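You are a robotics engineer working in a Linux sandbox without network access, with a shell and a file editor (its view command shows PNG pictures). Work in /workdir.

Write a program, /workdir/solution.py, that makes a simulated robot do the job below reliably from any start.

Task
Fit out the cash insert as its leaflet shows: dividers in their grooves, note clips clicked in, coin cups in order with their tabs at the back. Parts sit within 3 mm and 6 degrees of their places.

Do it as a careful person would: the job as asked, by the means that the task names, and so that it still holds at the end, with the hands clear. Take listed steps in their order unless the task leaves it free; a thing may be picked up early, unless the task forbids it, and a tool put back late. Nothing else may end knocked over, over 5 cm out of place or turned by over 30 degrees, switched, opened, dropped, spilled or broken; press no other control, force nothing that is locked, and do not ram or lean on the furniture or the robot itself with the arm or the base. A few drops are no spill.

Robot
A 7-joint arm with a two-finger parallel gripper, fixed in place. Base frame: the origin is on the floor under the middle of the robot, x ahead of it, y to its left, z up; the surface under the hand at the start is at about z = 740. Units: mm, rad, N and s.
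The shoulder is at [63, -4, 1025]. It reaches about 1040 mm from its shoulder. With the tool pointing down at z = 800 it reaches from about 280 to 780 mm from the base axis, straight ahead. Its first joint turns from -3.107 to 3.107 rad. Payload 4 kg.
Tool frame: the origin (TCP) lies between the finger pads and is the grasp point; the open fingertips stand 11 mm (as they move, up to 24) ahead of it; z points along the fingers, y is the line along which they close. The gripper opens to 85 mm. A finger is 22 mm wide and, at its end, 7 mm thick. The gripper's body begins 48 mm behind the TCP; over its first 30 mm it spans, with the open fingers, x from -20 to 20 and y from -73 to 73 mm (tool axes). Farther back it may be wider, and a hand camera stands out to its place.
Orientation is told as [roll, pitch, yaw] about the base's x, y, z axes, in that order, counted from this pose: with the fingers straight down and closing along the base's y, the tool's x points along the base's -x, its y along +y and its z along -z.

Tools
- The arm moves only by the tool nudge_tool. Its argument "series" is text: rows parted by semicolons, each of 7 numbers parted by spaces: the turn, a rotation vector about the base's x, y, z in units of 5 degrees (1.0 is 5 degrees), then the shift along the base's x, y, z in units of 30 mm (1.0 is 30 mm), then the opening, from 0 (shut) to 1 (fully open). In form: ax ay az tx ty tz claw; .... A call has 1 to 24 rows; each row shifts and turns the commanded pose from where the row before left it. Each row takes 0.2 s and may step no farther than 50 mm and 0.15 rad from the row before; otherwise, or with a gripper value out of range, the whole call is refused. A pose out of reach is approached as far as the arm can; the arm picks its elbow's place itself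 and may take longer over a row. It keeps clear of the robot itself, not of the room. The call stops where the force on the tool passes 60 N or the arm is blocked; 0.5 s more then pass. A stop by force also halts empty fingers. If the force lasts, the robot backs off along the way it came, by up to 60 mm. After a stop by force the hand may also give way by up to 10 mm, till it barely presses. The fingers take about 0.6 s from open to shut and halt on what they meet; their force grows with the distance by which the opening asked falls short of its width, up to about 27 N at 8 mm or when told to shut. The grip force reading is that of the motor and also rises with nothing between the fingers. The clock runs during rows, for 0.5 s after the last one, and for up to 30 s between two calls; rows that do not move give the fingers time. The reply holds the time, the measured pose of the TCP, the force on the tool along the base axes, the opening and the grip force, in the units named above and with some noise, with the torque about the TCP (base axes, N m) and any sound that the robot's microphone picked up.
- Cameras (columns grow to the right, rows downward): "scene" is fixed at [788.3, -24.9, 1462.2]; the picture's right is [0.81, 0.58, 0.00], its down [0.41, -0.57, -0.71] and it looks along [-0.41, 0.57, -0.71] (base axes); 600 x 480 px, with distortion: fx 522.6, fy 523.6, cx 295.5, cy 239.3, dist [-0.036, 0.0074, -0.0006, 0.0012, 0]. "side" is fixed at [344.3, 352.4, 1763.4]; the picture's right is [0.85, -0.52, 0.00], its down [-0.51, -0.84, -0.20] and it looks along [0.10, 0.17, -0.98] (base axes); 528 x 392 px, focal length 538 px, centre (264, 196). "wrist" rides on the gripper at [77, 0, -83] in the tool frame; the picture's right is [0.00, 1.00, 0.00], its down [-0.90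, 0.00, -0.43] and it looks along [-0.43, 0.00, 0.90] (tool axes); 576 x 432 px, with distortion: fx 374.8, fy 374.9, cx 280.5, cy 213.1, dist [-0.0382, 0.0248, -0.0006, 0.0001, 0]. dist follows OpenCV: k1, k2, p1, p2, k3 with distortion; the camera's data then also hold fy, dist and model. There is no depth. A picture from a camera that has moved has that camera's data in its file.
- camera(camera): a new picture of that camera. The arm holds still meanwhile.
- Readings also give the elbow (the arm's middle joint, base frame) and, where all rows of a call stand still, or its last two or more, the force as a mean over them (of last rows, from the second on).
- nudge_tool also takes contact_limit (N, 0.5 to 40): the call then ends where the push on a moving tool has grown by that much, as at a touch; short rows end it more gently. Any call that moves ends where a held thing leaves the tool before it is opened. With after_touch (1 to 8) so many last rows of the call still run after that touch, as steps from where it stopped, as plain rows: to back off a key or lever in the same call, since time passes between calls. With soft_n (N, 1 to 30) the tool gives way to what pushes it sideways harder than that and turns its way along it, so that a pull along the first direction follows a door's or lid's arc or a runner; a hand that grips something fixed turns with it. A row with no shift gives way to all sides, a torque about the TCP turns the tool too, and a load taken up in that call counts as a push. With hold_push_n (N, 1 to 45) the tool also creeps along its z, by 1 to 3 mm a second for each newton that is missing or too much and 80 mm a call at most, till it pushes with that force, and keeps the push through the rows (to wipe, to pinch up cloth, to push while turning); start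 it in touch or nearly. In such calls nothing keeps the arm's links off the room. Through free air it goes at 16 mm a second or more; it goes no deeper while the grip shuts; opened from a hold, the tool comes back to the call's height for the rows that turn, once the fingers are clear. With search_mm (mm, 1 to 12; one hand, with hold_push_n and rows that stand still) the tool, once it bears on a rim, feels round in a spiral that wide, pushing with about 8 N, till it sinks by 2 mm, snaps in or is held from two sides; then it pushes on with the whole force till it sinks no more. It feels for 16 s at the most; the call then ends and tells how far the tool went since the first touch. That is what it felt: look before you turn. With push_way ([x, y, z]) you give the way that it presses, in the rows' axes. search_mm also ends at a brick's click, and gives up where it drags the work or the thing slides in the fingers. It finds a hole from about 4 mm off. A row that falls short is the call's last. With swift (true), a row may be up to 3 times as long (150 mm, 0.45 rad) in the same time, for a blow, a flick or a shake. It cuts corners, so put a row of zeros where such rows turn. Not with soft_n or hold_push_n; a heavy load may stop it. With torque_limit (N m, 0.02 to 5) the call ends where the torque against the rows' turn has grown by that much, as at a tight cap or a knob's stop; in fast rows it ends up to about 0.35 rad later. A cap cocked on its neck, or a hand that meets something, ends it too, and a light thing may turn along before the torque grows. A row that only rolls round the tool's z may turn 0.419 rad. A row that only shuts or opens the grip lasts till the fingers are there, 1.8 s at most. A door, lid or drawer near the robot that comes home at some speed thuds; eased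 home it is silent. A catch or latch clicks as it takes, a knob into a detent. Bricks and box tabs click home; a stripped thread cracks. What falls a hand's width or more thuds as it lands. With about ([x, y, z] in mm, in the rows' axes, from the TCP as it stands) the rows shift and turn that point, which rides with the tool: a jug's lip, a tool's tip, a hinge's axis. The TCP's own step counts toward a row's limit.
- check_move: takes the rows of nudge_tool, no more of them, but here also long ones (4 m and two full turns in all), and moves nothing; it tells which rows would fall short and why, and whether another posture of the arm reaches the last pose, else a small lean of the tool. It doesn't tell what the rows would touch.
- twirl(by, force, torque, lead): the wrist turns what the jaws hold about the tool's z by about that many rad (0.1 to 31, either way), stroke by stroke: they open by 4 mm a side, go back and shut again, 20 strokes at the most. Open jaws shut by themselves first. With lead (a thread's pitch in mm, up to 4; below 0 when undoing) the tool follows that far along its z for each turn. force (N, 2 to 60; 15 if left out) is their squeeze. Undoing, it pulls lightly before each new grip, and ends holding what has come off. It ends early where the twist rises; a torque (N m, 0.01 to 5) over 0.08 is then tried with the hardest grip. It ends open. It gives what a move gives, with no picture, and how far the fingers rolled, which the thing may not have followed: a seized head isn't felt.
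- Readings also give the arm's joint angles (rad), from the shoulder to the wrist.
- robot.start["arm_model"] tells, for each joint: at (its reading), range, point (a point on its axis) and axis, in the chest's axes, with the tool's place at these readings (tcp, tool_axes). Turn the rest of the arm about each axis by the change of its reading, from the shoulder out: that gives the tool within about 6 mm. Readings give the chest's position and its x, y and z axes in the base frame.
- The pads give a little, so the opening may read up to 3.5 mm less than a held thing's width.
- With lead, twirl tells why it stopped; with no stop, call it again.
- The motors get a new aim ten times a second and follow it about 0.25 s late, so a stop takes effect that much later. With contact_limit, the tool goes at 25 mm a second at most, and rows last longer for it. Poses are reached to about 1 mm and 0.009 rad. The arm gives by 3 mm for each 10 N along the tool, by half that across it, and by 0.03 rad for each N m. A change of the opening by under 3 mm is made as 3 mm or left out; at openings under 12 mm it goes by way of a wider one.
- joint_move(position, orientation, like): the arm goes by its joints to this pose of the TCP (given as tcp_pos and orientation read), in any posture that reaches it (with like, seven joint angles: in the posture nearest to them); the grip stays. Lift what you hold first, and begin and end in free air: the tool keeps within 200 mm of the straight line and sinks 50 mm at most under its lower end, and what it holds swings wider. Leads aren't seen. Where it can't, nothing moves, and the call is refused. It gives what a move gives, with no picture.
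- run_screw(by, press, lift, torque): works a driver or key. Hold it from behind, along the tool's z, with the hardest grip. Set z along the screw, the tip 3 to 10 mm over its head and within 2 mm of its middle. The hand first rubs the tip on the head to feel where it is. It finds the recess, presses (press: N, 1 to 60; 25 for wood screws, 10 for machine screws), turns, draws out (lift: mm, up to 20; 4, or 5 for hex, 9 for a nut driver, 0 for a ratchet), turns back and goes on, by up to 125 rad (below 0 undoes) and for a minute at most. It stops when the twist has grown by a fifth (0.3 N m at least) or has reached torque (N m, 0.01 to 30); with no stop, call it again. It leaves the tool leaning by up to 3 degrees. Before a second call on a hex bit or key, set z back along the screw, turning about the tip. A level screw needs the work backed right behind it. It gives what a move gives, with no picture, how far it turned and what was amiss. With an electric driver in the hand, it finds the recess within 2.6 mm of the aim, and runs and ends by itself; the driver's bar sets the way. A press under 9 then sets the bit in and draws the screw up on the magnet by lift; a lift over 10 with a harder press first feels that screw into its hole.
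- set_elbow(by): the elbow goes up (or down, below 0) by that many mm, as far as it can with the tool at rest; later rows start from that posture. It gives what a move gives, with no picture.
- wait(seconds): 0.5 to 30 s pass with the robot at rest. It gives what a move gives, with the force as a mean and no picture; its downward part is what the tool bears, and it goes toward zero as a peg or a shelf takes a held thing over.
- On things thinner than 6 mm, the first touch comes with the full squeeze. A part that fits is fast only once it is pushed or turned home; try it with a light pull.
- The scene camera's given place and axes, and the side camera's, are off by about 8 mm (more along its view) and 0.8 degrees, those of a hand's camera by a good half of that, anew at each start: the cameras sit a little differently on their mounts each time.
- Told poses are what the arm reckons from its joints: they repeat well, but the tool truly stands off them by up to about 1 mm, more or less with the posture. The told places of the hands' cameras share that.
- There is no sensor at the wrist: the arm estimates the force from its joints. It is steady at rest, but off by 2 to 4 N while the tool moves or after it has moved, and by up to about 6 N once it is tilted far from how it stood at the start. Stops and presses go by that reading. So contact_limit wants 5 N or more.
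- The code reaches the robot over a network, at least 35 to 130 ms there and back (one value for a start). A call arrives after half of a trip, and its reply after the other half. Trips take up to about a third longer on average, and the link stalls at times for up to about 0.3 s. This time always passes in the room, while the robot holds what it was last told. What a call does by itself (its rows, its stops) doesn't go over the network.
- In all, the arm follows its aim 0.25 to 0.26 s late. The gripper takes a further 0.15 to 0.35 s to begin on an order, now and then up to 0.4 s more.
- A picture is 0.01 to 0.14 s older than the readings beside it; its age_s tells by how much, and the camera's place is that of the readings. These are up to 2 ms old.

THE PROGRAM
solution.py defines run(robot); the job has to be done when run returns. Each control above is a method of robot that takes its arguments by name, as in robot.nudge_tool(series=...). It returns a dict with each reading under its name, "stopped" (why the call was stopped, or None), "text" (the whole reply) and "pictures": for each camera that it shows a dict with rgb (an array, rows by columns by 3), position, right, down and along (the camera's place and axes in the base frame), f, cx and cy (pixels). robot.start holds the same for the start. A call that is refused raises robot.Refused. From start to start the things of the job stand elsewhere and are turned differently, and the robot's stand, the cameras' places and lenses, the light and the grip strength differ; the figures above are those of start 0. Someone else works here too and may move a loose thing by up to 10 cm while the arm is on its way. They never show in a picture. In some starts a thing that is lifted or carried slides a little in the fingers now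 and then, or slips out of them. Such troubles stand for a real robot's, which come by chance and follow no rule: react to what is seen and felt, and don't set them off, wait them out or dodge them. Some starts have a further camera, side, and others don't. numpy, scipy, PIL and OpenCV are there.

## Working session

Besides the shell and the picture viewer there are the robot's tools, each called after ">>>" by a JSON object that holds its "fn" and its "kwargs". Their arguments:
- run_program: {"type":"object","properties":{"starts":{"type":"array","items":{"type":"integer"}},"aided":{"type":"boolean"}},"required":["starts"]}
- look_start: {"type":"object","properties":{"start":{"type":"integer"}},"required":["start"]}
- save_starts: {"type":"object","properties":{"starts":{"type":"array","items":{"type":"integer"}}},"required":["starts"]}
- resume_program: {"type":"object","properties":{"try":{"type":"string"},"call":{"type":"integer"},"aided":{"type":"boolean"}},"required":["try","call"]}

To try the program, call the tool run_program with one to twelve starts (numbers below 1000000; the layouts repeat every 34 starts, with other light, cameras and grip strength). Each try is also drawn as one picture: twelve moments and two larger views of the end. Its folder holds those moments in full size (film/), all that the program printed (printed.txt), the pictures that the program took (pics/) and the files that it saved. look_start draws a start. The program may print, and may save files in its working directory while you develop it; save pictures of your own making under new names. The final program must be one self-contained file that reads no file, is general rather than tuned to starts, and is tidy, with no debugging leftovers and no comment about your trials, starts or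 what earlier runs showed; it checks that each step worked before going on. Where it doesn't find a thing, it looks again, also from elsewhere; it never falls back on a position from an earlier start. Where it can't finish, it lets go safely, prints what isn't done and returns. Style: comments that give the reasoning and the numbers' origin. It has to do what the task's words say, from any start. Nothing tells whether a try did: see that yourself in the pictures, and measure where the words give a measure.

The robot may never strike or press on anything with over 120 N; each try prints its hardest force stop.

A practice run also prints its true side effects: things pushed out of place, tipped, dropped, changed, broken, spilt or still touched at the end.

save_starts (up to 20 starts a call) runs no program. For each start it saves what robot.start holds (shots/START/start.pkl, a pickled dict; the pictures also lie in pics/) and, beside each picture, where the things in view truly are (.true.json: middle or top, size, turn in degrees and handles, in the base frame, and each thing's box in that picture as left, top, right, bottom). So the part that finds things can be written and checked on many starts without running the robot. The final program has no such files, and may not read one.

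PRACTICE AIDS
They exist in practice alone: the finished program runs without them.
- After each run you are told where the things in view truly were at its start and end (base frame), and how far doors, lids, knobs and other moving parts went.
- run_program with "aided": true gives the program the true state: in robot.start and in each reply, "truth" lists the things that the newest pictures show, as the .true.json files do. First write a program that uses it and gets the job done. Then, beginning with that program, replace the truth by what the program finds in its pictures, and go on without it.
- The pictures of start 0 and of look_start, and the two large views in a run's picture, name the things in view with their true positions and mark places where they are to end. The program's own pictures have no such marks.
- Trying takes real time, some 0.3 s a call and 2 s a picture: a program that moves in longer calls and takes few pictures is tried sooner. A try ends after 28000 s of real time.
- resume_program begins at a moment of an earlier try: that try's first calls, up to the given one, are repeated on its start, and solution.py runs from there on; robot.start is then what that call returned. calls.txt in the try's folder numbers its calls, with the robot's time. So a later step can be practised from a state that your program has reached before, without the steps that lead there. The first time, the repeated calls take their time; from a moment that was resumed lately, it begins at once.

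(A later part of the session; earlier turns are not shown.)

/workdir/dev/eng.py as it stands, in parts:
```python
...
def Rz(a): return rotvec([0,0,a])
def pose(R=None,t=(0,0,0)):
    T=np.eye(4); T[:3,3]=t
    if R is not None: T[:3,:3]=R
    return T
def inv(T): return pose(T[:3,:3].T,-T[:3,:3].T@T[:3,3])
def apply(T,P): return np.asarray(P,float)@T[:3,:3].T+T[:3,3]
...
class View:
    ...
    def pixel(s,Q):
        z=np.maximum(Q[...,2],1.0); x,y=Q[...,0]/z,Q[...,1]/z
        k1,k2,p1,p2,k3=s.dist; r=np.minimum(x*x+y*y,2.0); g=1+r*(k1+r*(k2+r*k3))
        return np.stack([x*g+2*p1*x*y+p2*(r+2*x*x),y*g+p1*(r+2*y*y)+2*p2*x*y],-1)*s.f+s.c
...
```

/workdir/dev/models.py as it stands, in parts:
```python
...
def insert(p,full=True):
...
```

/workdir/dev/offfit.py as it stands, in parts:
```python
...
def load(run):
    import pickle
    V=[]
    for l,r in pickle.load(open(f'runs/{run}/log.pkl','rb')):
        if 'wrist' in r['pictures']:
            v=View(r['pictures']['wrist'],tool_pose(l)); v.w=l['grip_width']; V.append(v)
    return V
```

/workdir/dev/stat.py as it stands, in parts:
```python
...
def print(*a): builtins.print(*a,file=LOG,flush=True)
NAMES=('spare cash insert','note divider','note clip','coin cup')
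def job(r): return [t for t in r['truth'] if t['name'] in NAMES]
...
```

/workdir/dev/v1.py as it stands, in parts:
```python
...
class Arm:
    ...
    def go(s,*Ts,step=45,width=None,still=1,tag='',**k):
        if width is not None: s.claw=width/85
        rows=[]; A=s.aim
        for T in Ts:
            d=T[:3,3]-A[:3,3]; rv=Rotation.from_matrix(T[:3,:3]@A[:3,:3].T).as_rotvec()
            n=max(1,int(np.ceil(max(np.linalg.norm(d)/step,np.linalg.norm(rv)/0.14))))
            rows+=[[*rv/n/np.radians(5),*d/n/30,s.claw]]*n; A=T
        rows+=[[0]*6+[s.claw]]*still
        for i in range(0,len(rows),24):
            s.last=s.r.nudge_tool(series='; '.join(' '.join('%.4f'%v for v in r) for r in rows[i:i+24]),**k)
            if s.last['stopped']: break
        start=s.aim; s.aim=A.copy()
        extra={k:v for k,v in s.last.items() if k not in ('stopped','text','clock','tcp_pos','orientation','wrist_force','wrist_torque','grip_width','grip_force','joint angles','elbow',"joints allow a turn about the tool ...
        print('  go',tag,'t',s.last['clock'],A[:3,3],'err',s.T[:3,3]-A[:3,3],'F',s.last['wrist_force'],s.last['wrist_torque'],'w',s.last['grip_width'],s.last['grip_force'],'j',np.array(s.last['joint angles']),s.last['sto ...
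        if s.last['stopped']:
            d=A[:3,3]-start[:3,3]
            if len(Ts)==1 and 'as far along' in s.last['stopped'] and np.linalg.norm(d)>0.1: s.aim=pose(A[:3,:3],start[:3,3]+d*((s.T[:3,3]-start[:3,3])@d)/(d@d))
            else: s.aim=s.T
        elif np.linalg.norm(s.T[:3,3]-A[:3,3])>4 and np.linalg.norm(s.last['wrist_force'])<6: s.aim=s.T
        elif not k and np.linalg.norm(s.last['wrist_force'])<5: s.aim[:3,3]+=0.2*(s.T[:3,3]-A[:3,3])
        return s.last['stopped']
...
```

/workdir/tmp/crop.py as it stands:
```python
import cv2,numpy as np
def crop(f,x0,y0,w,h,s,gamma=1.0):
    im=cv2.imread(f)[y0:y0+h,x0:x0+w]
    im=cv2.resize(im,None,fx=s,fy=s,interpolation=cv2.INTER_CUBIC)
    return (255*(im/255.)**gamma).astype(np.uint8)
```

View /workdir/tmp/a.png

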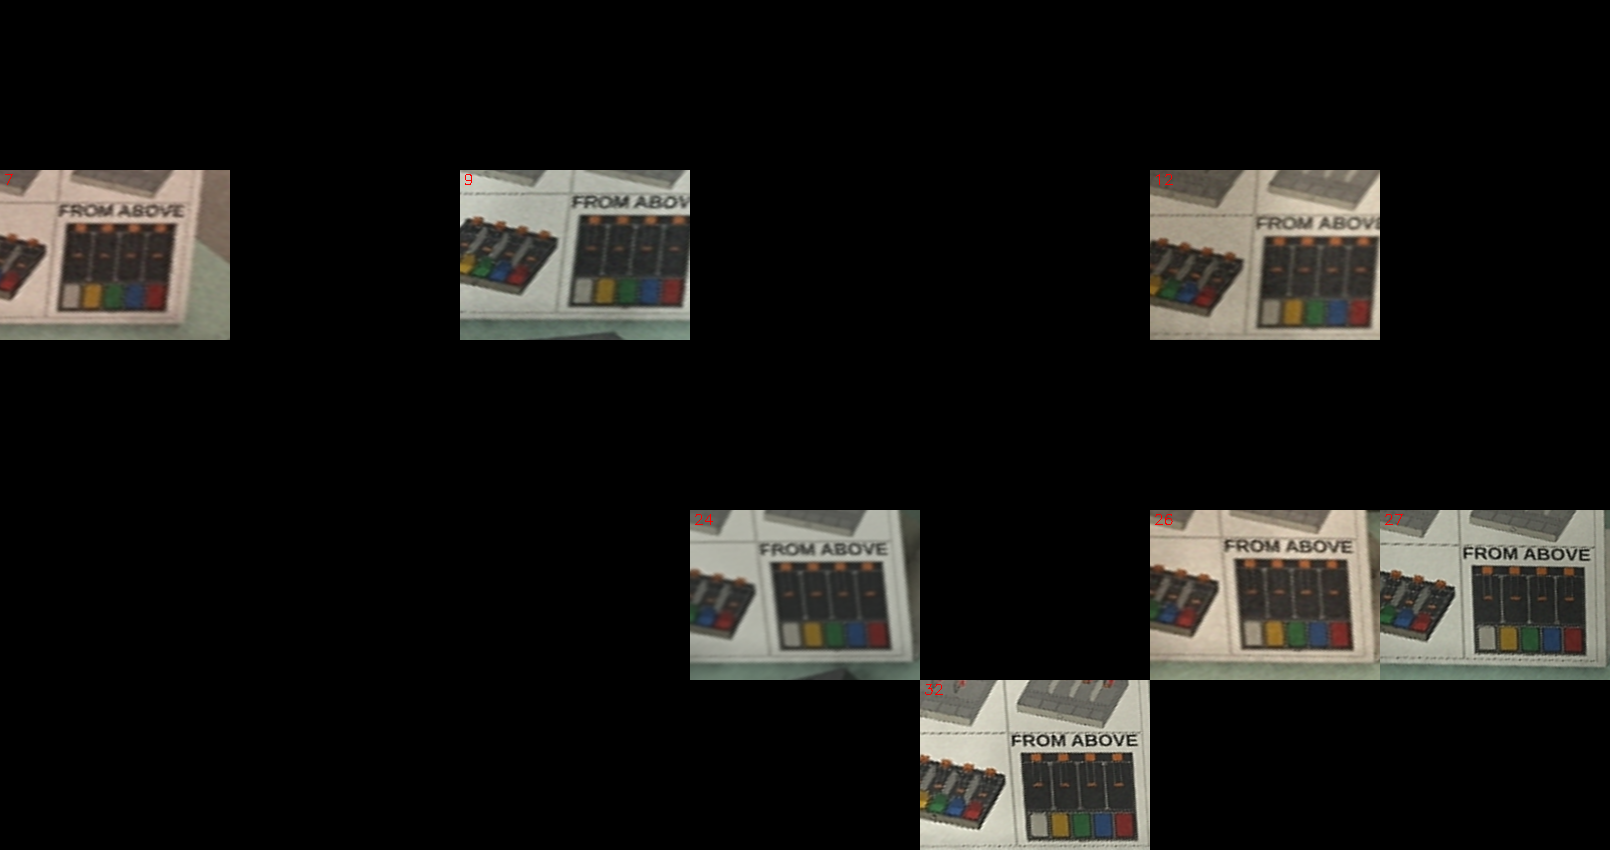

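```bash
cd /workdir; cat > tmp/t2.py <<'E'
import pickle,json,numpy as np,cv2,sys
sys.path.insert(0,'dev')
from eng import *
ims=[]
for s in range(34):
    if s in (7,9,12,24,26,27,32): continue
    r=pickle.load(open(f'shots/{s}/start.pkl','rb'))
    th=[t for c in r['pictures'] for t in json.load(open(f'shots/{s}/pics/000_{c}.true.json'))['things']]
    I=[t for t in th if t['name']=='spare cash insert'][0]
    T=pose(Rz(np.radians(-45)),I['centre'])@pose(t=(0,325,113))
    best=None
    u,v=np.meshgrid(np.linspace(-150,330,320),np.linspace(0.3,-1.3,190))
    P=apply(T,np.stack([u,v*75,v*132],-1))
    for c in ('scene','side'):
            V=View(r['pictures'][c]); uv=V.pixel(apply(inv(V.told),P)).astype(np.float32)
            im=cv2.remap(V.rgb,uv[...,0],uv[...,1],cv2.INTER_CUBIC)
            sc=(im.sum(2)>0).mean()+(0.2 if c=='scene' else 0)
            if best is None or sc>best[0]: best=(sc,im)
    im=best[1][...,::-1].copy(); cv2.putText(im,str(s),(3,14),0,0.5,(0,0,255),1); ims.append(im)
while len(ims)%5: ims.append(np.zeros_like(ims[0]))
cv2.imwrite('tmp/a.png',np.vstack([np.hstack(ims[i:i+5]) for i in range(0,len(ims),5)]))
E
python3 tmp/t2.py
```

```text
(no output)
```

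View /workdir/tmp/a.png

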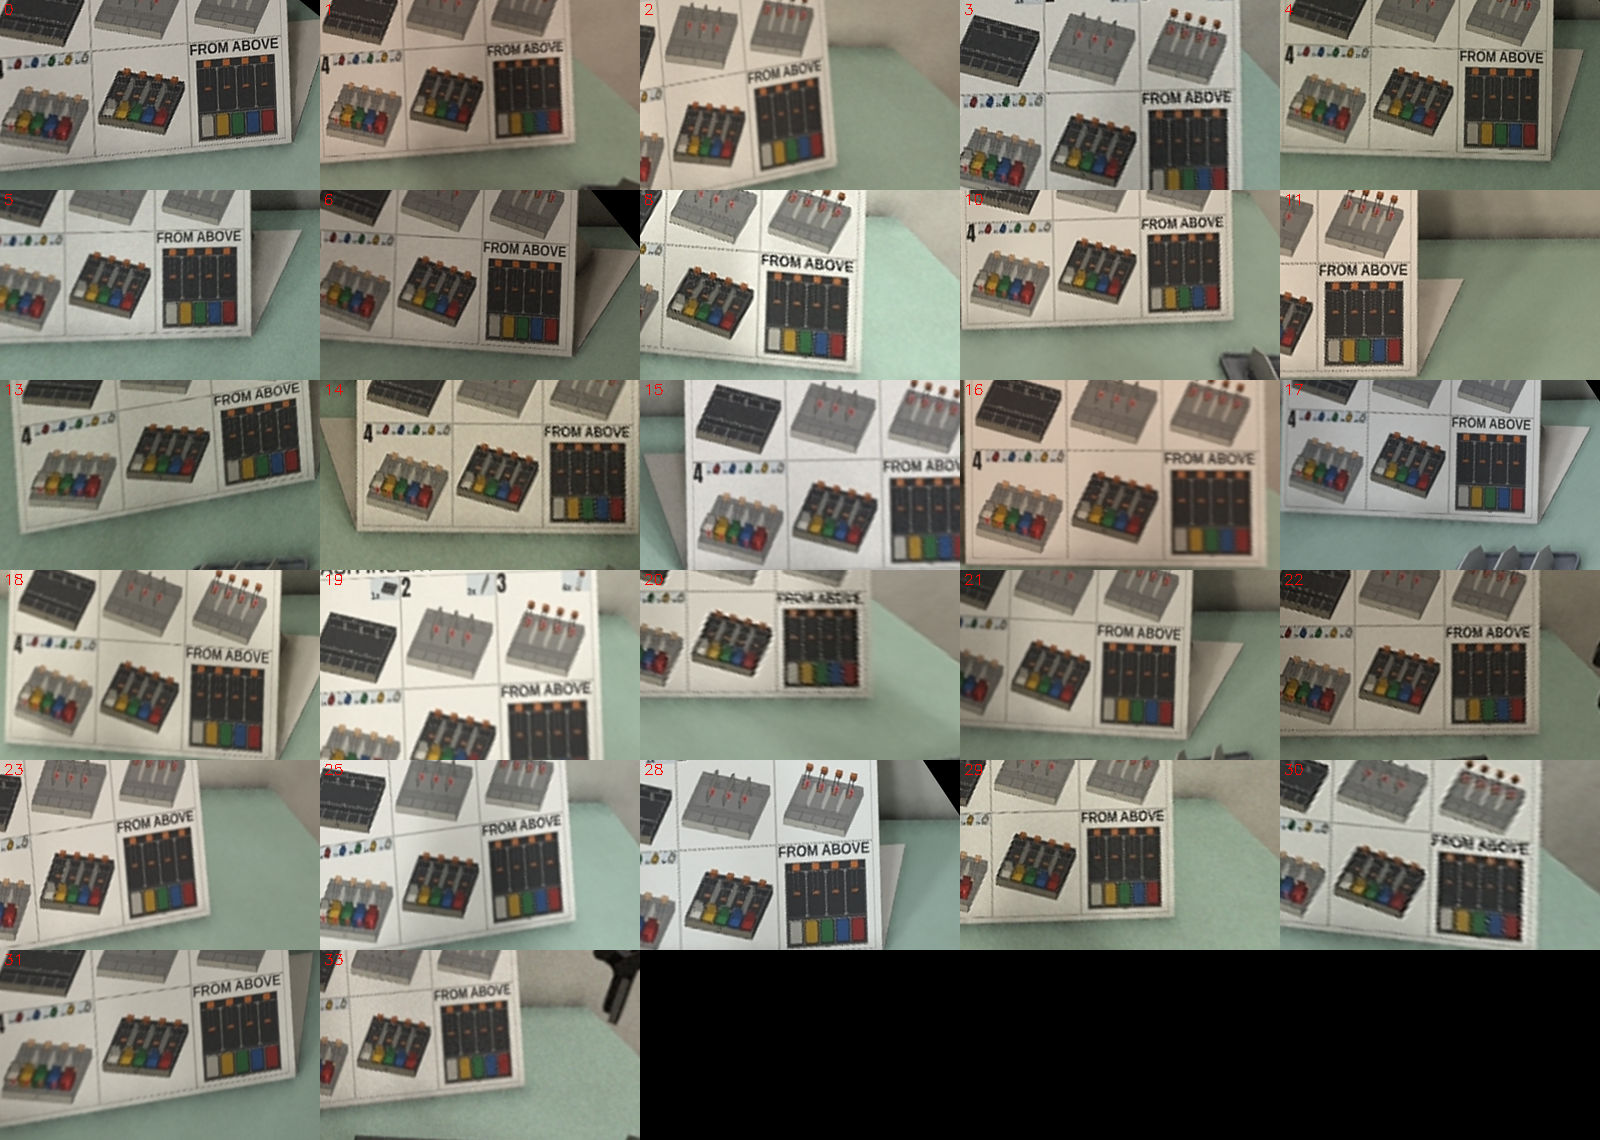

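```bash
cd /workdir; python3 - <<'E'
import sys; sys.path.insert(0,'tmp')
from crop import *
P='runs/008_start0/pics/'
a=[crop(P+f'{n}_wrist.png',170,170,200,230,2.2,0.8) for n in ('144','148','151','153')]
b=[crop(P+f'{n}_wrist.png',170,170,200,230,2.2,0.8) for n in ('178','183','187','200')]
cv2.imwrite('tmp/a.png',np.vstack([np.hstack(a),np.hstack(b)]))
E
```

```text
(no output)
```

View /workdir/tmp/a.png

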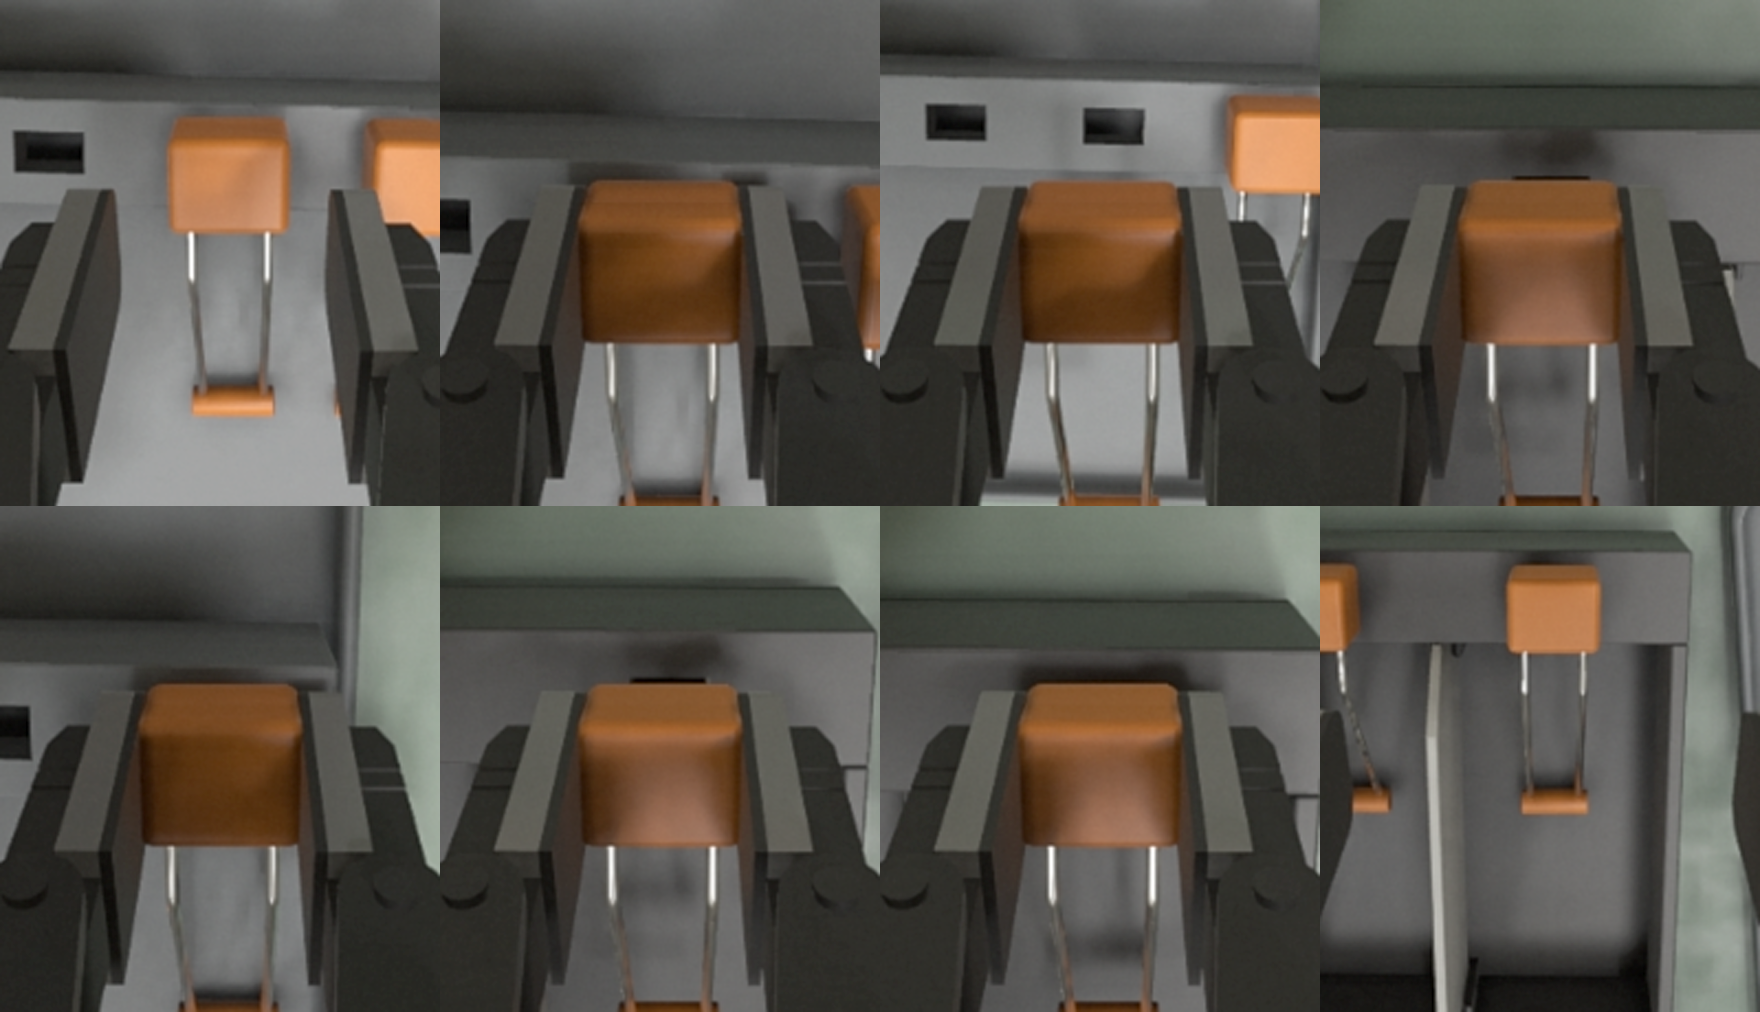

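```bash
cd /workdir; ls; ls dev tmp runs; wc -l dev/*.py; cat dev/eng.py
```

```text
dev
pics
runs
shots
solution.py
start0
tmp
dev:
eng.py
fit_ins.py
mk.py
models.py
offfit.py
stat.py
sweep.py
v1.py

runs:
002_start1
004_start0
005_start0
006_start0
007_start0
008_start0
009_start0
009_start1
009_start2
009_start3
009_start4
009_start5
010_start0
010_start1
010_start10
010_start2
010_start3
010_start5
010_start6
010_start7
010_start8
010_start9

tmp:
a.png
b.png
crop.py
ev.py
ins.pkl
ins2.pkl
lib0.py
mont.py
s1.py
s2.py
s3.py
t1.py
t2.py
  118 dev/eng.py
   15 dev/fit_ins.py
    3 dev/mk.py
   64 dev/models.py
   49 dev/offfit.py
   87 dev/stat.py
   27 dev/sweep.py
  175 dev/v1.py
  538 total
import numpy as np, cv2
from scipy.spatial.transform import Rotation
def rotvec(v): return Rotation.from_rotvec(v).as_matrix()
def Rz(a): return rotvec([0,0,a])
def pose(R=None,t=(0,0,0)):
    T=np.eye(4); T[:3,3]=t
    if R is not None: T[:3,:3]=R
    return T
def inv(T): return pose(T[:3,:3].T,-T[:3,:3].T@T[:3,3])
def apply(T,P): return np.asarray(P,float)@T[:3,:3].T+T[:3,3]
def twist(v): return pose(rotvec(v[3:]),v[:3])
def tool_pose(r): return pose(Rotation.from_euler('xyz',r['orientation']).as_matrix()@np.diag([-1.,1,-1]),r['tcp_pos'])

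class Solid:
    def __init__(s,lower,upper,colour,edges=True):
        lower,upper=np.array(lower,float),np.array(upper,float); n=len(lower)
        mid=(lower.mean(0)+upper.mean(0))/2
        faces=[lower[:3],upper[:3]]+[(lower[i],lower[(i+1)%n],upper[i]) for i in range(n)]
        s.planes=[]
        for a,b,c in faces:
            N=np.cross(b-a,c-a); N/=np.linalg.norm(N)
            if N@(mid-a)>0: N=-N
            s.planes.append([*N,N@a])
        s.edges=[(r[i],r[(i+1)%n]) for r in (lower,upper) for i in range(n)]+list(zip(lower,upper)) if edges else []
        s.colour=colour; s.corners=np.vstack([lower,upper])
def box(x,y,z,colour,edges=True):
    ring=[(x[0],y[0]),(x[1],y[0]),(x[1],y[1]),(x[0],y[1])]
    return Solid([(*p,z[0]) for p in ring],[(*p,z[1]) for p in ring],colour,edges)
def plate(x,outline,colour,edges=True):
    return Solid([(x[0],*p) for p in outline],[(x[1],*p) for p in outline],colour,edges)

class Shape:
    def __init__(s,solids,spacing=3.0):
        k=max(len(b.planes) for b in solids)
        s.planes=np.array([b.planes+[b.planes[0]]*(k-len(b.planes)) for b in solids],np.float32)
        s.colours=np.array([b.colour for b in solids],float)
        s.edges=np.array([e for b in solids for e in b.edges]).reshape(-1,2,3)
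        C=np.vstack([b.corners for b in solids]); s.lo,s.hi=C.min(0),C.max(0)
        L=np.linalg.norm(s.edges[:,1]-s.edges[:,0],axis=1)
        n=np.where(L<2.5,0,np.maximum(1,(L/spacing).astype(int)))
        s.ei=np.repeat(np.arange(len(L)),n)
        s.et=np.concatenate([(np.arange(m)+0.5)/max(m,1) for m in n]) if len(L) else np.zeros(0)
        s.points,s.dirs=s.sample(s.ei,s.et)
    def sample(s,ei,et):
        d=s.edges[ei,1]-s.edges[ei,0]
        return s.edges[ei,0]+d*et[:,None],d/np.linalg.norm(d,axis=1,keepdims=True)
    def cast(s,o,D):
        with np.errstate(divide='ignore',invalid='ignore'):
            a,b=(s.lo-o)/D,(s.hi-o)/D
            near=np.flatnonzero(np.minimum(a,b).max(1)<=np.maximum(a,b).min(1))
            N=s.planes[...,:3]
            den=np.einsum('skj,nj->ksn',N,D[near].astype(np.float32))
            t=(s.planes[...,3]-N@o.astype(np.float32)).T[:,:,None]/den
        tin=np.where(den<0,t,-np.inf); enter=tin.max(0); leave=np.where(den>=0,t,np.inf).min(0)
        enter[(enter>leave)|(enter<=0)]=np.inf
        which=enter.argmin(0); i=np.arange(len(near))
        face=tin[:,which,i].argmax(0)
        return near,enter[which,i],N[which,face],s.colours[which]

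class View:
    def __init__(s,pic,hand=None):
        s.rgb=pic['rgb']; s.hand=hand
        s.img=cv2.GaussianBlur(s.rgb.astype(np.float32),(0,0),0.6)
        R=np.array([pic['right'],pic['down'],pic['along']]).T
        u,_,vt=np.linalg.svd(R); s.told=pose(u@vt,pic['position'])
        s.f=np.array([pic['f'],pic.get('fy',pic['f'])]); s.c=np.array([pic['cx'],pic['cy']])
        s.dist=np.array(pic.get('dist',np.zeros(5)),float)
    def pixel(s,Q):
        z=np.maximum(Q[...,2],1.0); x,y=Q[...,0]/z,Q[...,1]/z
        k1,k2,p1,p2,k3=s.dist; r=np.minimum(x*x+y*y,2.0); g=1+r*(k1+r*(k2+r*k3))
        return np.stack([x*g+2*p1*x*y+p2*(r+2*x*x),y*g+p1*(r+2*y*y)+2*p2*x*y],-1)*s.f+s.c
    def rays(s,uv):
        K=np.array([[s.f[0],0,s.c[0]],[0,s.f[1],s.c[1]],[0,0,1]])
        xy=cv2.undistortPoints(np.asarray(uv,float).reshape(-1,1,2),K,s.dist).reshape(-1,2)
        return np.c_[xy,np.ones(len(xy))]
BENCH=(150,175,150)
def render(cam,D,scene,back=BENCH):
    """depth and colour along camera rays D"""
    depth=np.full(len(D),np.inf); col=np.tile(np.array(back,float),(len(D),1))
    for shape,T in scene:
        M=inv(T)@cam
        near,t,N,c=shape.cast(M[:3,3],D@M[:3,:3].T)
        k=t<depth[near]; depth[near[k]]=t[k]
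        up=np.clip(N[k]@T[2,:3],0,1)
        col[near[k]]=c[k]*(0.5+0.5*up)[:,None]
    return depth,col
def visible(view,cam,shape,T,scene,gap=1.5,back=BENCH):
    M=inv(cam)@T
    Q=apply(M,shape.points); uv=view.pixel(Q)
    h,w=view.rgb.shape[:2]
    tang=view.pixel(Q+0.5*shape.dirs@M[:3,:3].T)-uv; L=np.linalg.norm(tang,axis=1)
    i=np.flatnonzero((Q[:,2]>30)&(uv>4).all(1)&(uv<(w-5,h-5)).all(1)&(L*Q[:,2]/view.f[0]>0.15))
    n=np.c_[-tang[i,1],tang[i,0]]/L[i,None]; D=Q[i]/Q[i,2:]
    off=np.c_[n/view.f,np.zeros(len(i))]
    d,c=render(cam,np.vstack([D+g*off for g in (-gap,-0.05,0.05,gap)]),scene,back)
    d=d.reshape(4,-1); c=c.reshape(4,-1,3)
    step=c[2]-c[1]; size=np.linalg.norm(step,axis=1)
    ok=(np.abs(d[1:3].min(0)-Q[i,2])<0.7)&(size>0.22*np.linalg.norm(c[1]+c[2],axis=1)/2)
    ok&=(np.linalg.norm(c[0]-c[1],axis=1)<0.3*size)&(np.linalg.norm(c[3]-c[2],axis=1)<0.3*size)&~np.isnan(c).any((0,2))
    return i[ok],uv[i][ok],n[ok],step[ok]/size[ok,None]
def profile(view,uv,n,u,reach):
    s=np.arange(-reach-1,reach+1.01,0.5); t=np.c_[n[:,1],-n[:,0]]
    prof=0
    for k in (-1.2,0,1.2):
        P=(uv[:,None]+s[None,:,None]*n[:,None]+k*t[:,None]).astype(np.float32)
        prof=prof+cv2.remap(view.img,P[...,0],P[...,1],cv2.INTER_CUBIC,borderMode=cv2.BORDER_REPLICATE)/3
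    g=np.einsum('nsc,nc->ns',prof[:,2:]-prof[:,:-2],u)
    return s[1:-1],g,np.linalg.norm(prof[:,1:-1],axis=2)
def match(view,uv,n,u,reach):
    s,g,level=profile(view,uv,n,u,reach)
    rel=g/(level+40)
    peak=(g[:,1:-1]>=g[:,:-2])&(g[:,1:-1]>g[:,2:])
    score=np.where(peak,np.sqrt(np.maximum(rel[:,1:-1],0))*np.exp(-0.5*(s[1:-1]/(0.8*reach))**2),0)
    j=score.argmax(1)+1; r=np.arange(len(uv))
    a,b,c=g[r,j-1],g[r,j],g[r,j+1]
    off=s[j]+0.25*(a-c)/np.minimum(a-2*b+c,-1e-6)
    strength=np.where(score.max(1)>0,rel[r,j],0)
    return np.clip(off,-reach,reach),strength
```

```bash
cd /workdir; cat dev/v1.py; cat dev/mk.py
```

```text
import numpy as np, cv2, pickle
from scipy.spatial.transform import Rotation
np.set_printoptions(suppress=True,linewidth=200,precision=2)
#ENG
DARK=(88,86,86); CREAM=(205,200,180); HIDE=(np.nan,)*3
TRAY=(112,113,116); ORANGE=(235,135,60); STEEL=(200,200,190)
COLS=dict(white=(205,202,190),yellow=(190,150,25),green=(50,125,60),blue=(50,95,165),red=(165,45,45))
def insert_shape():
    S=[box((-138,138),(-123.4,126.5),(0,6),DARK),box((-138,138),(-123.4,-118.7),(0,30),DARK),box((-138,138),(-126,-123.4),(0,34),CREAM),
       box((-138,138),(99.6,109),(0,40),DARK),box((-138,138),(117.4,126.5),(0,40),DARK),box((-133.2,133.2),(-44.1,-36.8),(0,32),DARK)]
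    xs=[-138]+[k*66.55+d for k in (-1.5,-.5,.5,1.5) for d in (-7.2,7.2)]+[138]
    for k,x in enumerate(zip(xs,xs[1:])): S.append(box(x,(109,117.4),(0,28),(44,43,43),False) if k%2 else box(x,(109,117.4),(0,40),DARK))
    for s in (-1,1):
        S.append(box(sorted((s*133.15,s*137.85)),(-123.4,99.6),(0,40),DARK))
        for k in (-1,0,1):
            for y in ((-36.8,-30.3),(93.1,99.6)): S.append(box(sorted((k*66.5+s*3.7,k*66.5+s*5.25)),y,(0,32.3),DARK))
    for k in (-1.5,-.5,.5,1.5): S.append(box((k*53.2-.8,k*53.2+.8),(-118.7,-44.1),(0,12.8),DARK))
    return Shape(S)
def cup_shape(colour):
    S=[box((-22,22),(-33,33),(0,2),tuple(0.8*c for c in colour),False),box((-16.6,16.6),(32.6,35.2),(29,50),colour)]
    for s in (-1,1):
        r=lambda a,b,z:[(s*a,-b+2,z),(s*a,b-2,z),(s*(a-2.6),b-2,z),(s*(a-2.6),-b+2,z)]
        S.append(Solid(r(22.7,34.4,0),r(24.75,36,30),colour))
        r=lambda a,b,z:[(-a+2,s*b,z),(a-2,s*b,z),(a-2,s*(b-2.6),z),(-a+2,s*(b-2.6),z)]
        S.append(Solid(r(22.7,34.4,0),r(24.75,36,30),colour))
    return Shape(S,2.0)
INSERT=insert_shape(); CUPS={k:cup_shape(c) for k,c in COLS.items()}
DIVIDER=Shape([plate((-1.41,1.41),[(67.5,0),(67.5,36),(45.3,50),(-45.3,50),(-67.5,36),(-67.5,0)],STEEL)],2.0)
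CLIP=Shape([box((-11.6,11.6),(-9.6,9.6),(0,18),ORANGE)],1.5)
def tip(w): return 24.3-13.3*((w/85)**2*0.75+(w/85)**6*0.25)
def hand_mask(w):
    h=w/2; S=[]; z=tip(w)
    for s in (-1,1):
        ring=lambda x,y0,y1,z:[(-x,s*y0,z),(x,s*y0,z),(x,s*y1,z),(-x,s*y1,z)]
        S.append(Solid(ring(12.5,h-0.7,h+10,z+1.5),ring(12.5,h-0.7,h+20,z-37),HIDE,False))
        S.append(Solid(ring(16,h-0.7,h+30,z-35),ring(22,h-0.7,h+60,z-80),HIDE,False))
    return Shape(S)
def equations(v,cam,shape,T,scene,reach,back):
    i,uv,n,u=visible(v,cam,shape,T,scene,back=back)
    if len(i)<3: return np.zeros((0,3)),np.zeros((0,3)),np.zeros(0),np.zeros(0),np.zeros(0)
    off,st=match(v,uv,n,u,reach)
    w=np.minimum(st/0.06,1)**2/(1+(off/max(0.5,reach/4))**2)**2
    P=apply(T,shape.points[i]); Q=apply(inv(cam),P)
    G=np.stack([((v.pixel(Q+e*0.01)-uv)*n).sum(1)/0.01 for e in np.eye(3)],1)@cam[:3,:3].T
    return P,G,off,w,(st>0.02)&(np.abs(off)<1)
def jac(P,G,F):
    g=G@F[:3,:3]; return np.c_[g,np.cross(apply(inv(F),P),g)]
def refine(v,cam,shape,T0,sigma,others,reaches=(5,3,2,2),F=None,back=BENCH):
    F=T0 if F is None else F; d=np.zeros(6); T=T0; W=1/np.array(sigma)**2
    for reach in reaches:
        P,G,off,w,good=equations(v,cam,shape,T,[(shape,T),(v.mask,v.hand)]+others,reach,back)
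        J=jac(P,G,F@twist(d))
        d+=np.linalg.solve(J.T@(J*w[:,None])+np.diag(W),J.T@(w*off)-W*d)
        T=F@twist(d)@inv(F)@T0
    return T,(good.mean() if len(good) else 0,len(good)),d
def calibrate(V,T0,reaches=(14,12,10,8,6,4,3,2,2)):
    n=12+6*len(V); x=np.zeros(n)
    W=1/np.r_[[5]*3+[.01]*3,30,30,.5,1e-4,1e-4,1,([.2]*3+[.0005]*3)*len(V)]**2
    for reach in reaches:
        H=np.diag(W); g=-W*x; T=T0@twist(x[6:12]); q=[]
        for k,v in enumerate(V):
            cam=v.told@twist(x[:6])@twist(x[12+6*k:18+6*k])
            P,G,off,w,good=equations(v,cam,INSERT,T,[(INSERT,T),(v.mask,v.hand)],reach,BENCH)
            J=np.zeros((len(P),n)); J[:,:6]=J[:,12+6*k:18+6*k]=-jac(P,G,cam); J[:,6:12]=jac(P,G,T)
            H=H+J.T@(J*w[:,None]); g=g+J.T@(w*off); q.append(good.mean())
        x+=np.linalg.solve(H,g)
    print('calib',x[:3],np.degrees(x[3:6]),q,x[12:].reshape(-1,6)[:,:3].ravel())
    return twist(x[:6]),T0@twist(x[6:12])
DOWN=np.array([[0,1.,0],[1,0,0],[0,0,-1]])
def hand_R(yaw,tilt): return Rz(yaw)@rotvec([tilt,0,0])@DOWN
def yaw_of(T): return np.arctan2(T[1,0],T[0,0])
def up(T,dz): return pose(T[:3,:3],T[:3,3]+(0,0,dz))
def show(T): return '%s %s'%(T[:3,3],Rotation.from_matrix(T[:3,:3]).as_euler('xyz',degrees=True))
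class Arm:
    def __init__(s,robot):
        s.r=robot; s.last=robot.start; s.aim=tool_pose(s.last); s.claw=1.0; s.X=np.eye(4); s.log=[]
        m=robot.start['arm_model']; s.shoulder=np.array(m['point'][1])+robot.start['chest position']
    @property
    def T(s): return tool_pose(s.last)
    def reach(s,T): return np.linalg.norm(apply(T,(0,0,-309.5))-s.shoulder)
    def go(s,*Ts,step=45,width=None,still=1,tag='',**k):
        if width is not None: s.claw=width/85
        rows=[]; A=s.aim
        for T in Ts:
            d=T[:3,3]-A[:3,3]; rv=Rotation.from_matrix(T[:3,:3]@A[:3,:3].T).as_rotvec()
            n=max(1,int(np.ceil(max(np.linalg.norm(d)/step,np.linalg.norm(rv)/0.14))))
            rows+=[[*rv/n/np.radians(5),*d/n/30,s.claw]]*n; A=T
        rows+=[[0]*6+[s.claw]]*still
        for i in range(0,len(rows),24):
            s.last=s.r.nudge_tool(series='; '.join(' '.join('%.4f'%v for v in r) for r in rows[i:i+24]),**k)
            if s.last['stopped']: break
        start=s.aim; s.aim=A.copy()
        extra={k:v for k,v in s.last.items() if k not in ('stopped','text','clock','tcp_pos','orientation','wrist_force','wrist_torque','grip_width','grip_force','joint angles','elbow',"joints allow a turn about the tool's z of",'chest position','chest axes','truth','pictures')}
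        print('  go',tag,'t',s.last['clock'],A[:3,3],'err',s.T[:3,3]-A[:3,3],'F',s.last['wrist_force'],s.last['wrist_torque'],'w',s.last['grip_width'],s.last['grip_force'],'j',np.array(s.last['joint angles']),s.last['stopped'] or '',extra or '')
        if s.last['stopped']:
            d=A[:3,3]-start[:3,3]
            if len(Ts)==1 and 'as far along' in s.last['stopped'] and np.linalg.norm(d)>0.1: s.aim=pose(A[:3,:3],start[:3,3]+d*((s.T[:3,3]-start[:3,3])@d)/(d@d))
            else: s.aim=s.T
        elif np.linalg.norm(s.T[:3,3]-A[:3,3])>4 and np.linalg.norm(s.last['wrist_force'])<6: s.aim=s.T
        elif not k and np.linalg.norm(s.last['wrist_force'])<5: s.aim[:3,3]+=0.2*(s.T[:3,3]-A[:3,3])
        return s.last['stopped']
    def grip(s,w): s.go(width=w,tag='grip')
    def look(s,tag=''):
        r=s.r.camera(camera='wrist'); v=View(r['pictures']['wrist'],s.T); v.mask=hand_mask(s.last['grip_width']); v.cam=v.told@s.X
        s.log.append((dict(s.last,tag=tag,X=s.X),r)); s.truth=r.get('truth'); return v
    def over(s,p,yaw,tilt,dist):
        R=hand_R(yaw,tilt); return pose(R,np.array(p)-R@(np.array([-0.43,0,0.903])*dist+(77,0,-83)))
def grasp_pose(kind,tilt):
    R=hand_R(0,tilt); low=7*np.sin(tilt)+4*(1-np.cos(tilt))
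    if kind=='divider': p,w=np.array([0,32*np.tan(tilt)/2,18+low]),3
    if kind=='clip': p,w=np.array([0,6*np.tan(tilt),2.5+low]),24
    if kind=='cup': p,w=np.array([0,32+6*np.tan(tilt),35+low]),34
    return pose(R,p-R[:,2]*tip(w))
def run(robot):
    a=Arm(robot)
    try: job(robot,a)
    finally: pickle.dump(a.log,open('log.pkl','wb'))
def job(robot,a):
    TR=robot.start['truth']; tp=lambda t,z:pose(Rz(np.radians(t['yaw'])),(*t['centre'][:2],z))
    I=[tp(t,740) for t in TR if 'spare' in t['name']][0]
    c=I[:3,3]+(0,0,25); az=np.arctan2(c[1],c[0]-60)-np.pi/2
    V=[]
    for yaw,tilt,dist in ((0,0.44,430),(1.2,0.1,300),(-1.2,0.1,300)):
        a.go(a.over(c,az+yaw,tilt,dist),tag='cal'); V.append(a.look('cal'))
    a.X,I=calibrate(V,I); print('insert',show(I)); z0=I[2,3]
    placed=[]
    todo=[]
    for t,k in zip([t for t in TR if 'divider' in t['name']],(-1,0,1)): todo.append(('divider',DIVIDER,tp(t,z0+4),pose(t=(66.5*k,31.4,6)),26))
    for t,k in zip([t for t in TR if 'clip' in t['name']],(-1.5,-.5,.5,1.5)): todo.append(('clip',CLIP,tp(t,z0)@pose(rotvec([0.05,0,0]),(0,35,38.3)),pose(t=(66.55*k,113.2,40)),33))
    cups=[t for t in TR if 'cup' in t['name']]
    for t,k,n in zip(cups,range(-2,3),COLS): todo.append(('cup',CUPS[n],tp(t,z0+4),pose(t=(53.2*k,-81.4,6)),44))
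    for kind,shape,T,slot,opening in todo:
        print('=====',kind,show(T))
        for tilt in np.arange(0.2,0.9,0.05):
            G=grasp_pose(kind,tilt)
            if max(a.reach(up(T@G,75)),a.reach(up(I@slot@G,75)))<712: break
        print('tilt',tilt)
        a.go(up(a.aim,max(0,880-a.aim[2,3])),up(T@G,110),width=60,tag='to part')
        v=a.look('far '+kind); sig={'divider':(10,10,.3,1e-3,.02,.2),'clip':(10,10,.5,.02,.01,.2),'cup':(10,10,.3,1e-3,1e-3,.2)}[kind]
        T,q,d=refine(v,v.cam,shape,T,sig,[],(8,6,4,3,2),back=TRAY); print('  far',show(T),q)
        a.go(up(T@G,45),width=opening,tag='pre')
        v=a.look('near '+kind); T,q,d=refine(v,v.cam,shape,T,(1,1,.3,*np.minimum(sig[3:],0.01)),[],back=TRAY); print('  near',show(T),q,d[:3])
        a.go(T@G,contact_limit=8,step=10,still=0,tag='down')
        a.grip(0)
        v=a.look('grasp '+kind)
        Hh=inv(a.T)@T
        T1,q,d=refine(v,v.cam,shape,T,(2,1,2,.005,.03,.01),[],F=a.T,back=TRAY); print('  grasped',q,d[:3],np.degrees(d[3:]))
        a.go(up(a.aim,20),step=10,still=0,tag='lift'); a.go(up(a.aim,55),tag='lift')
        v=a.look('lifted '+kind)
        T1,q,d=refine(v,v.cam,shape,a.T@Hh,(2,1,2,.005,.03,.01),[],F=a.T,back=TRAY); print('  lifted',q,d[:3],np.degrees(d[3:]))
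        Hh=inv(a.T)@T1
        hov={'divider':42,'clip':20,'cup':38}[kind]
        a.go(up(I@slot@inv(Hh),75),up(I@slot@inv(Hh),hov),tag='carry')
        v=a.look('hover '+kind)
        others=[(s,I@p) for s,p in placed]
        T1,q,d=refine(v,v.cam,shape,a.T@Hh,(2,1,1,.005,.01,.01),[(INSERT,I)]+others,F=a.T); print('  hover',q,d[:3],np.degrees(d[3:]))
        Hh=inv(a.T)@T1
        I,q,d=refine(v,v.cam,INSERT,I,(3,3,.3,1e-3,1e-3,.02),[(shape,T1)]+others); print('  insert',q,d[:3],np.degrees(d[3:]))
        goal=I@slot@inv(Hh)
        a.go(up(goal,hov-3),tag='align')
        a.go(up(goal,-2),step=4,contact_limit=10,still=0,tag='insert'); print('  depth',(a.T@Hh)[2,3]-(I@slot)[2,3])
        if kind=='clip':
            a.look('touch clip')
            for k in range(6):
                a.go(up(a.aim,-2),tag='push',still=2); print('  depth',(a.T@Hh)[2,3]-(I@slot)[2,3])
                if a.last['wrist_force'][2]>30: break
            a.go(up(goal,0),tag='relax')
        a.look('seated '+kind)
        a.grip(opening if kind!='divider' else 16)
        a.go(up(a.aim,30),step=15,still=0); a.go(up(a.aim,70),width=60)
        placed.append((shape,slot))
        v=a.look('after '+kind); others=[(s,I@p) for s,p in placed]
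        I,q,d=refine(v,v.cam,INSERT,I,(3,3,.3,1e-3,1e-3,.02),others); print('  insert after',q,d[:3],np.degrees(d[3:]))
        T1,q,d=refine(v,v.cam,shape,I@slot,(2,2,2,.03,.03,.03),others[:-1]+[(INSERT,I)]); print('  part after',q,d[:3],np.degrees(d[3:]))
    a.go(a.over(c,az,0.44,330)); a.look('end')
import sys
s=open(sys.argv[1]).read().replace('#ENG',open('dev/eng.py').read())
open('solution.py','w').write(s)
```

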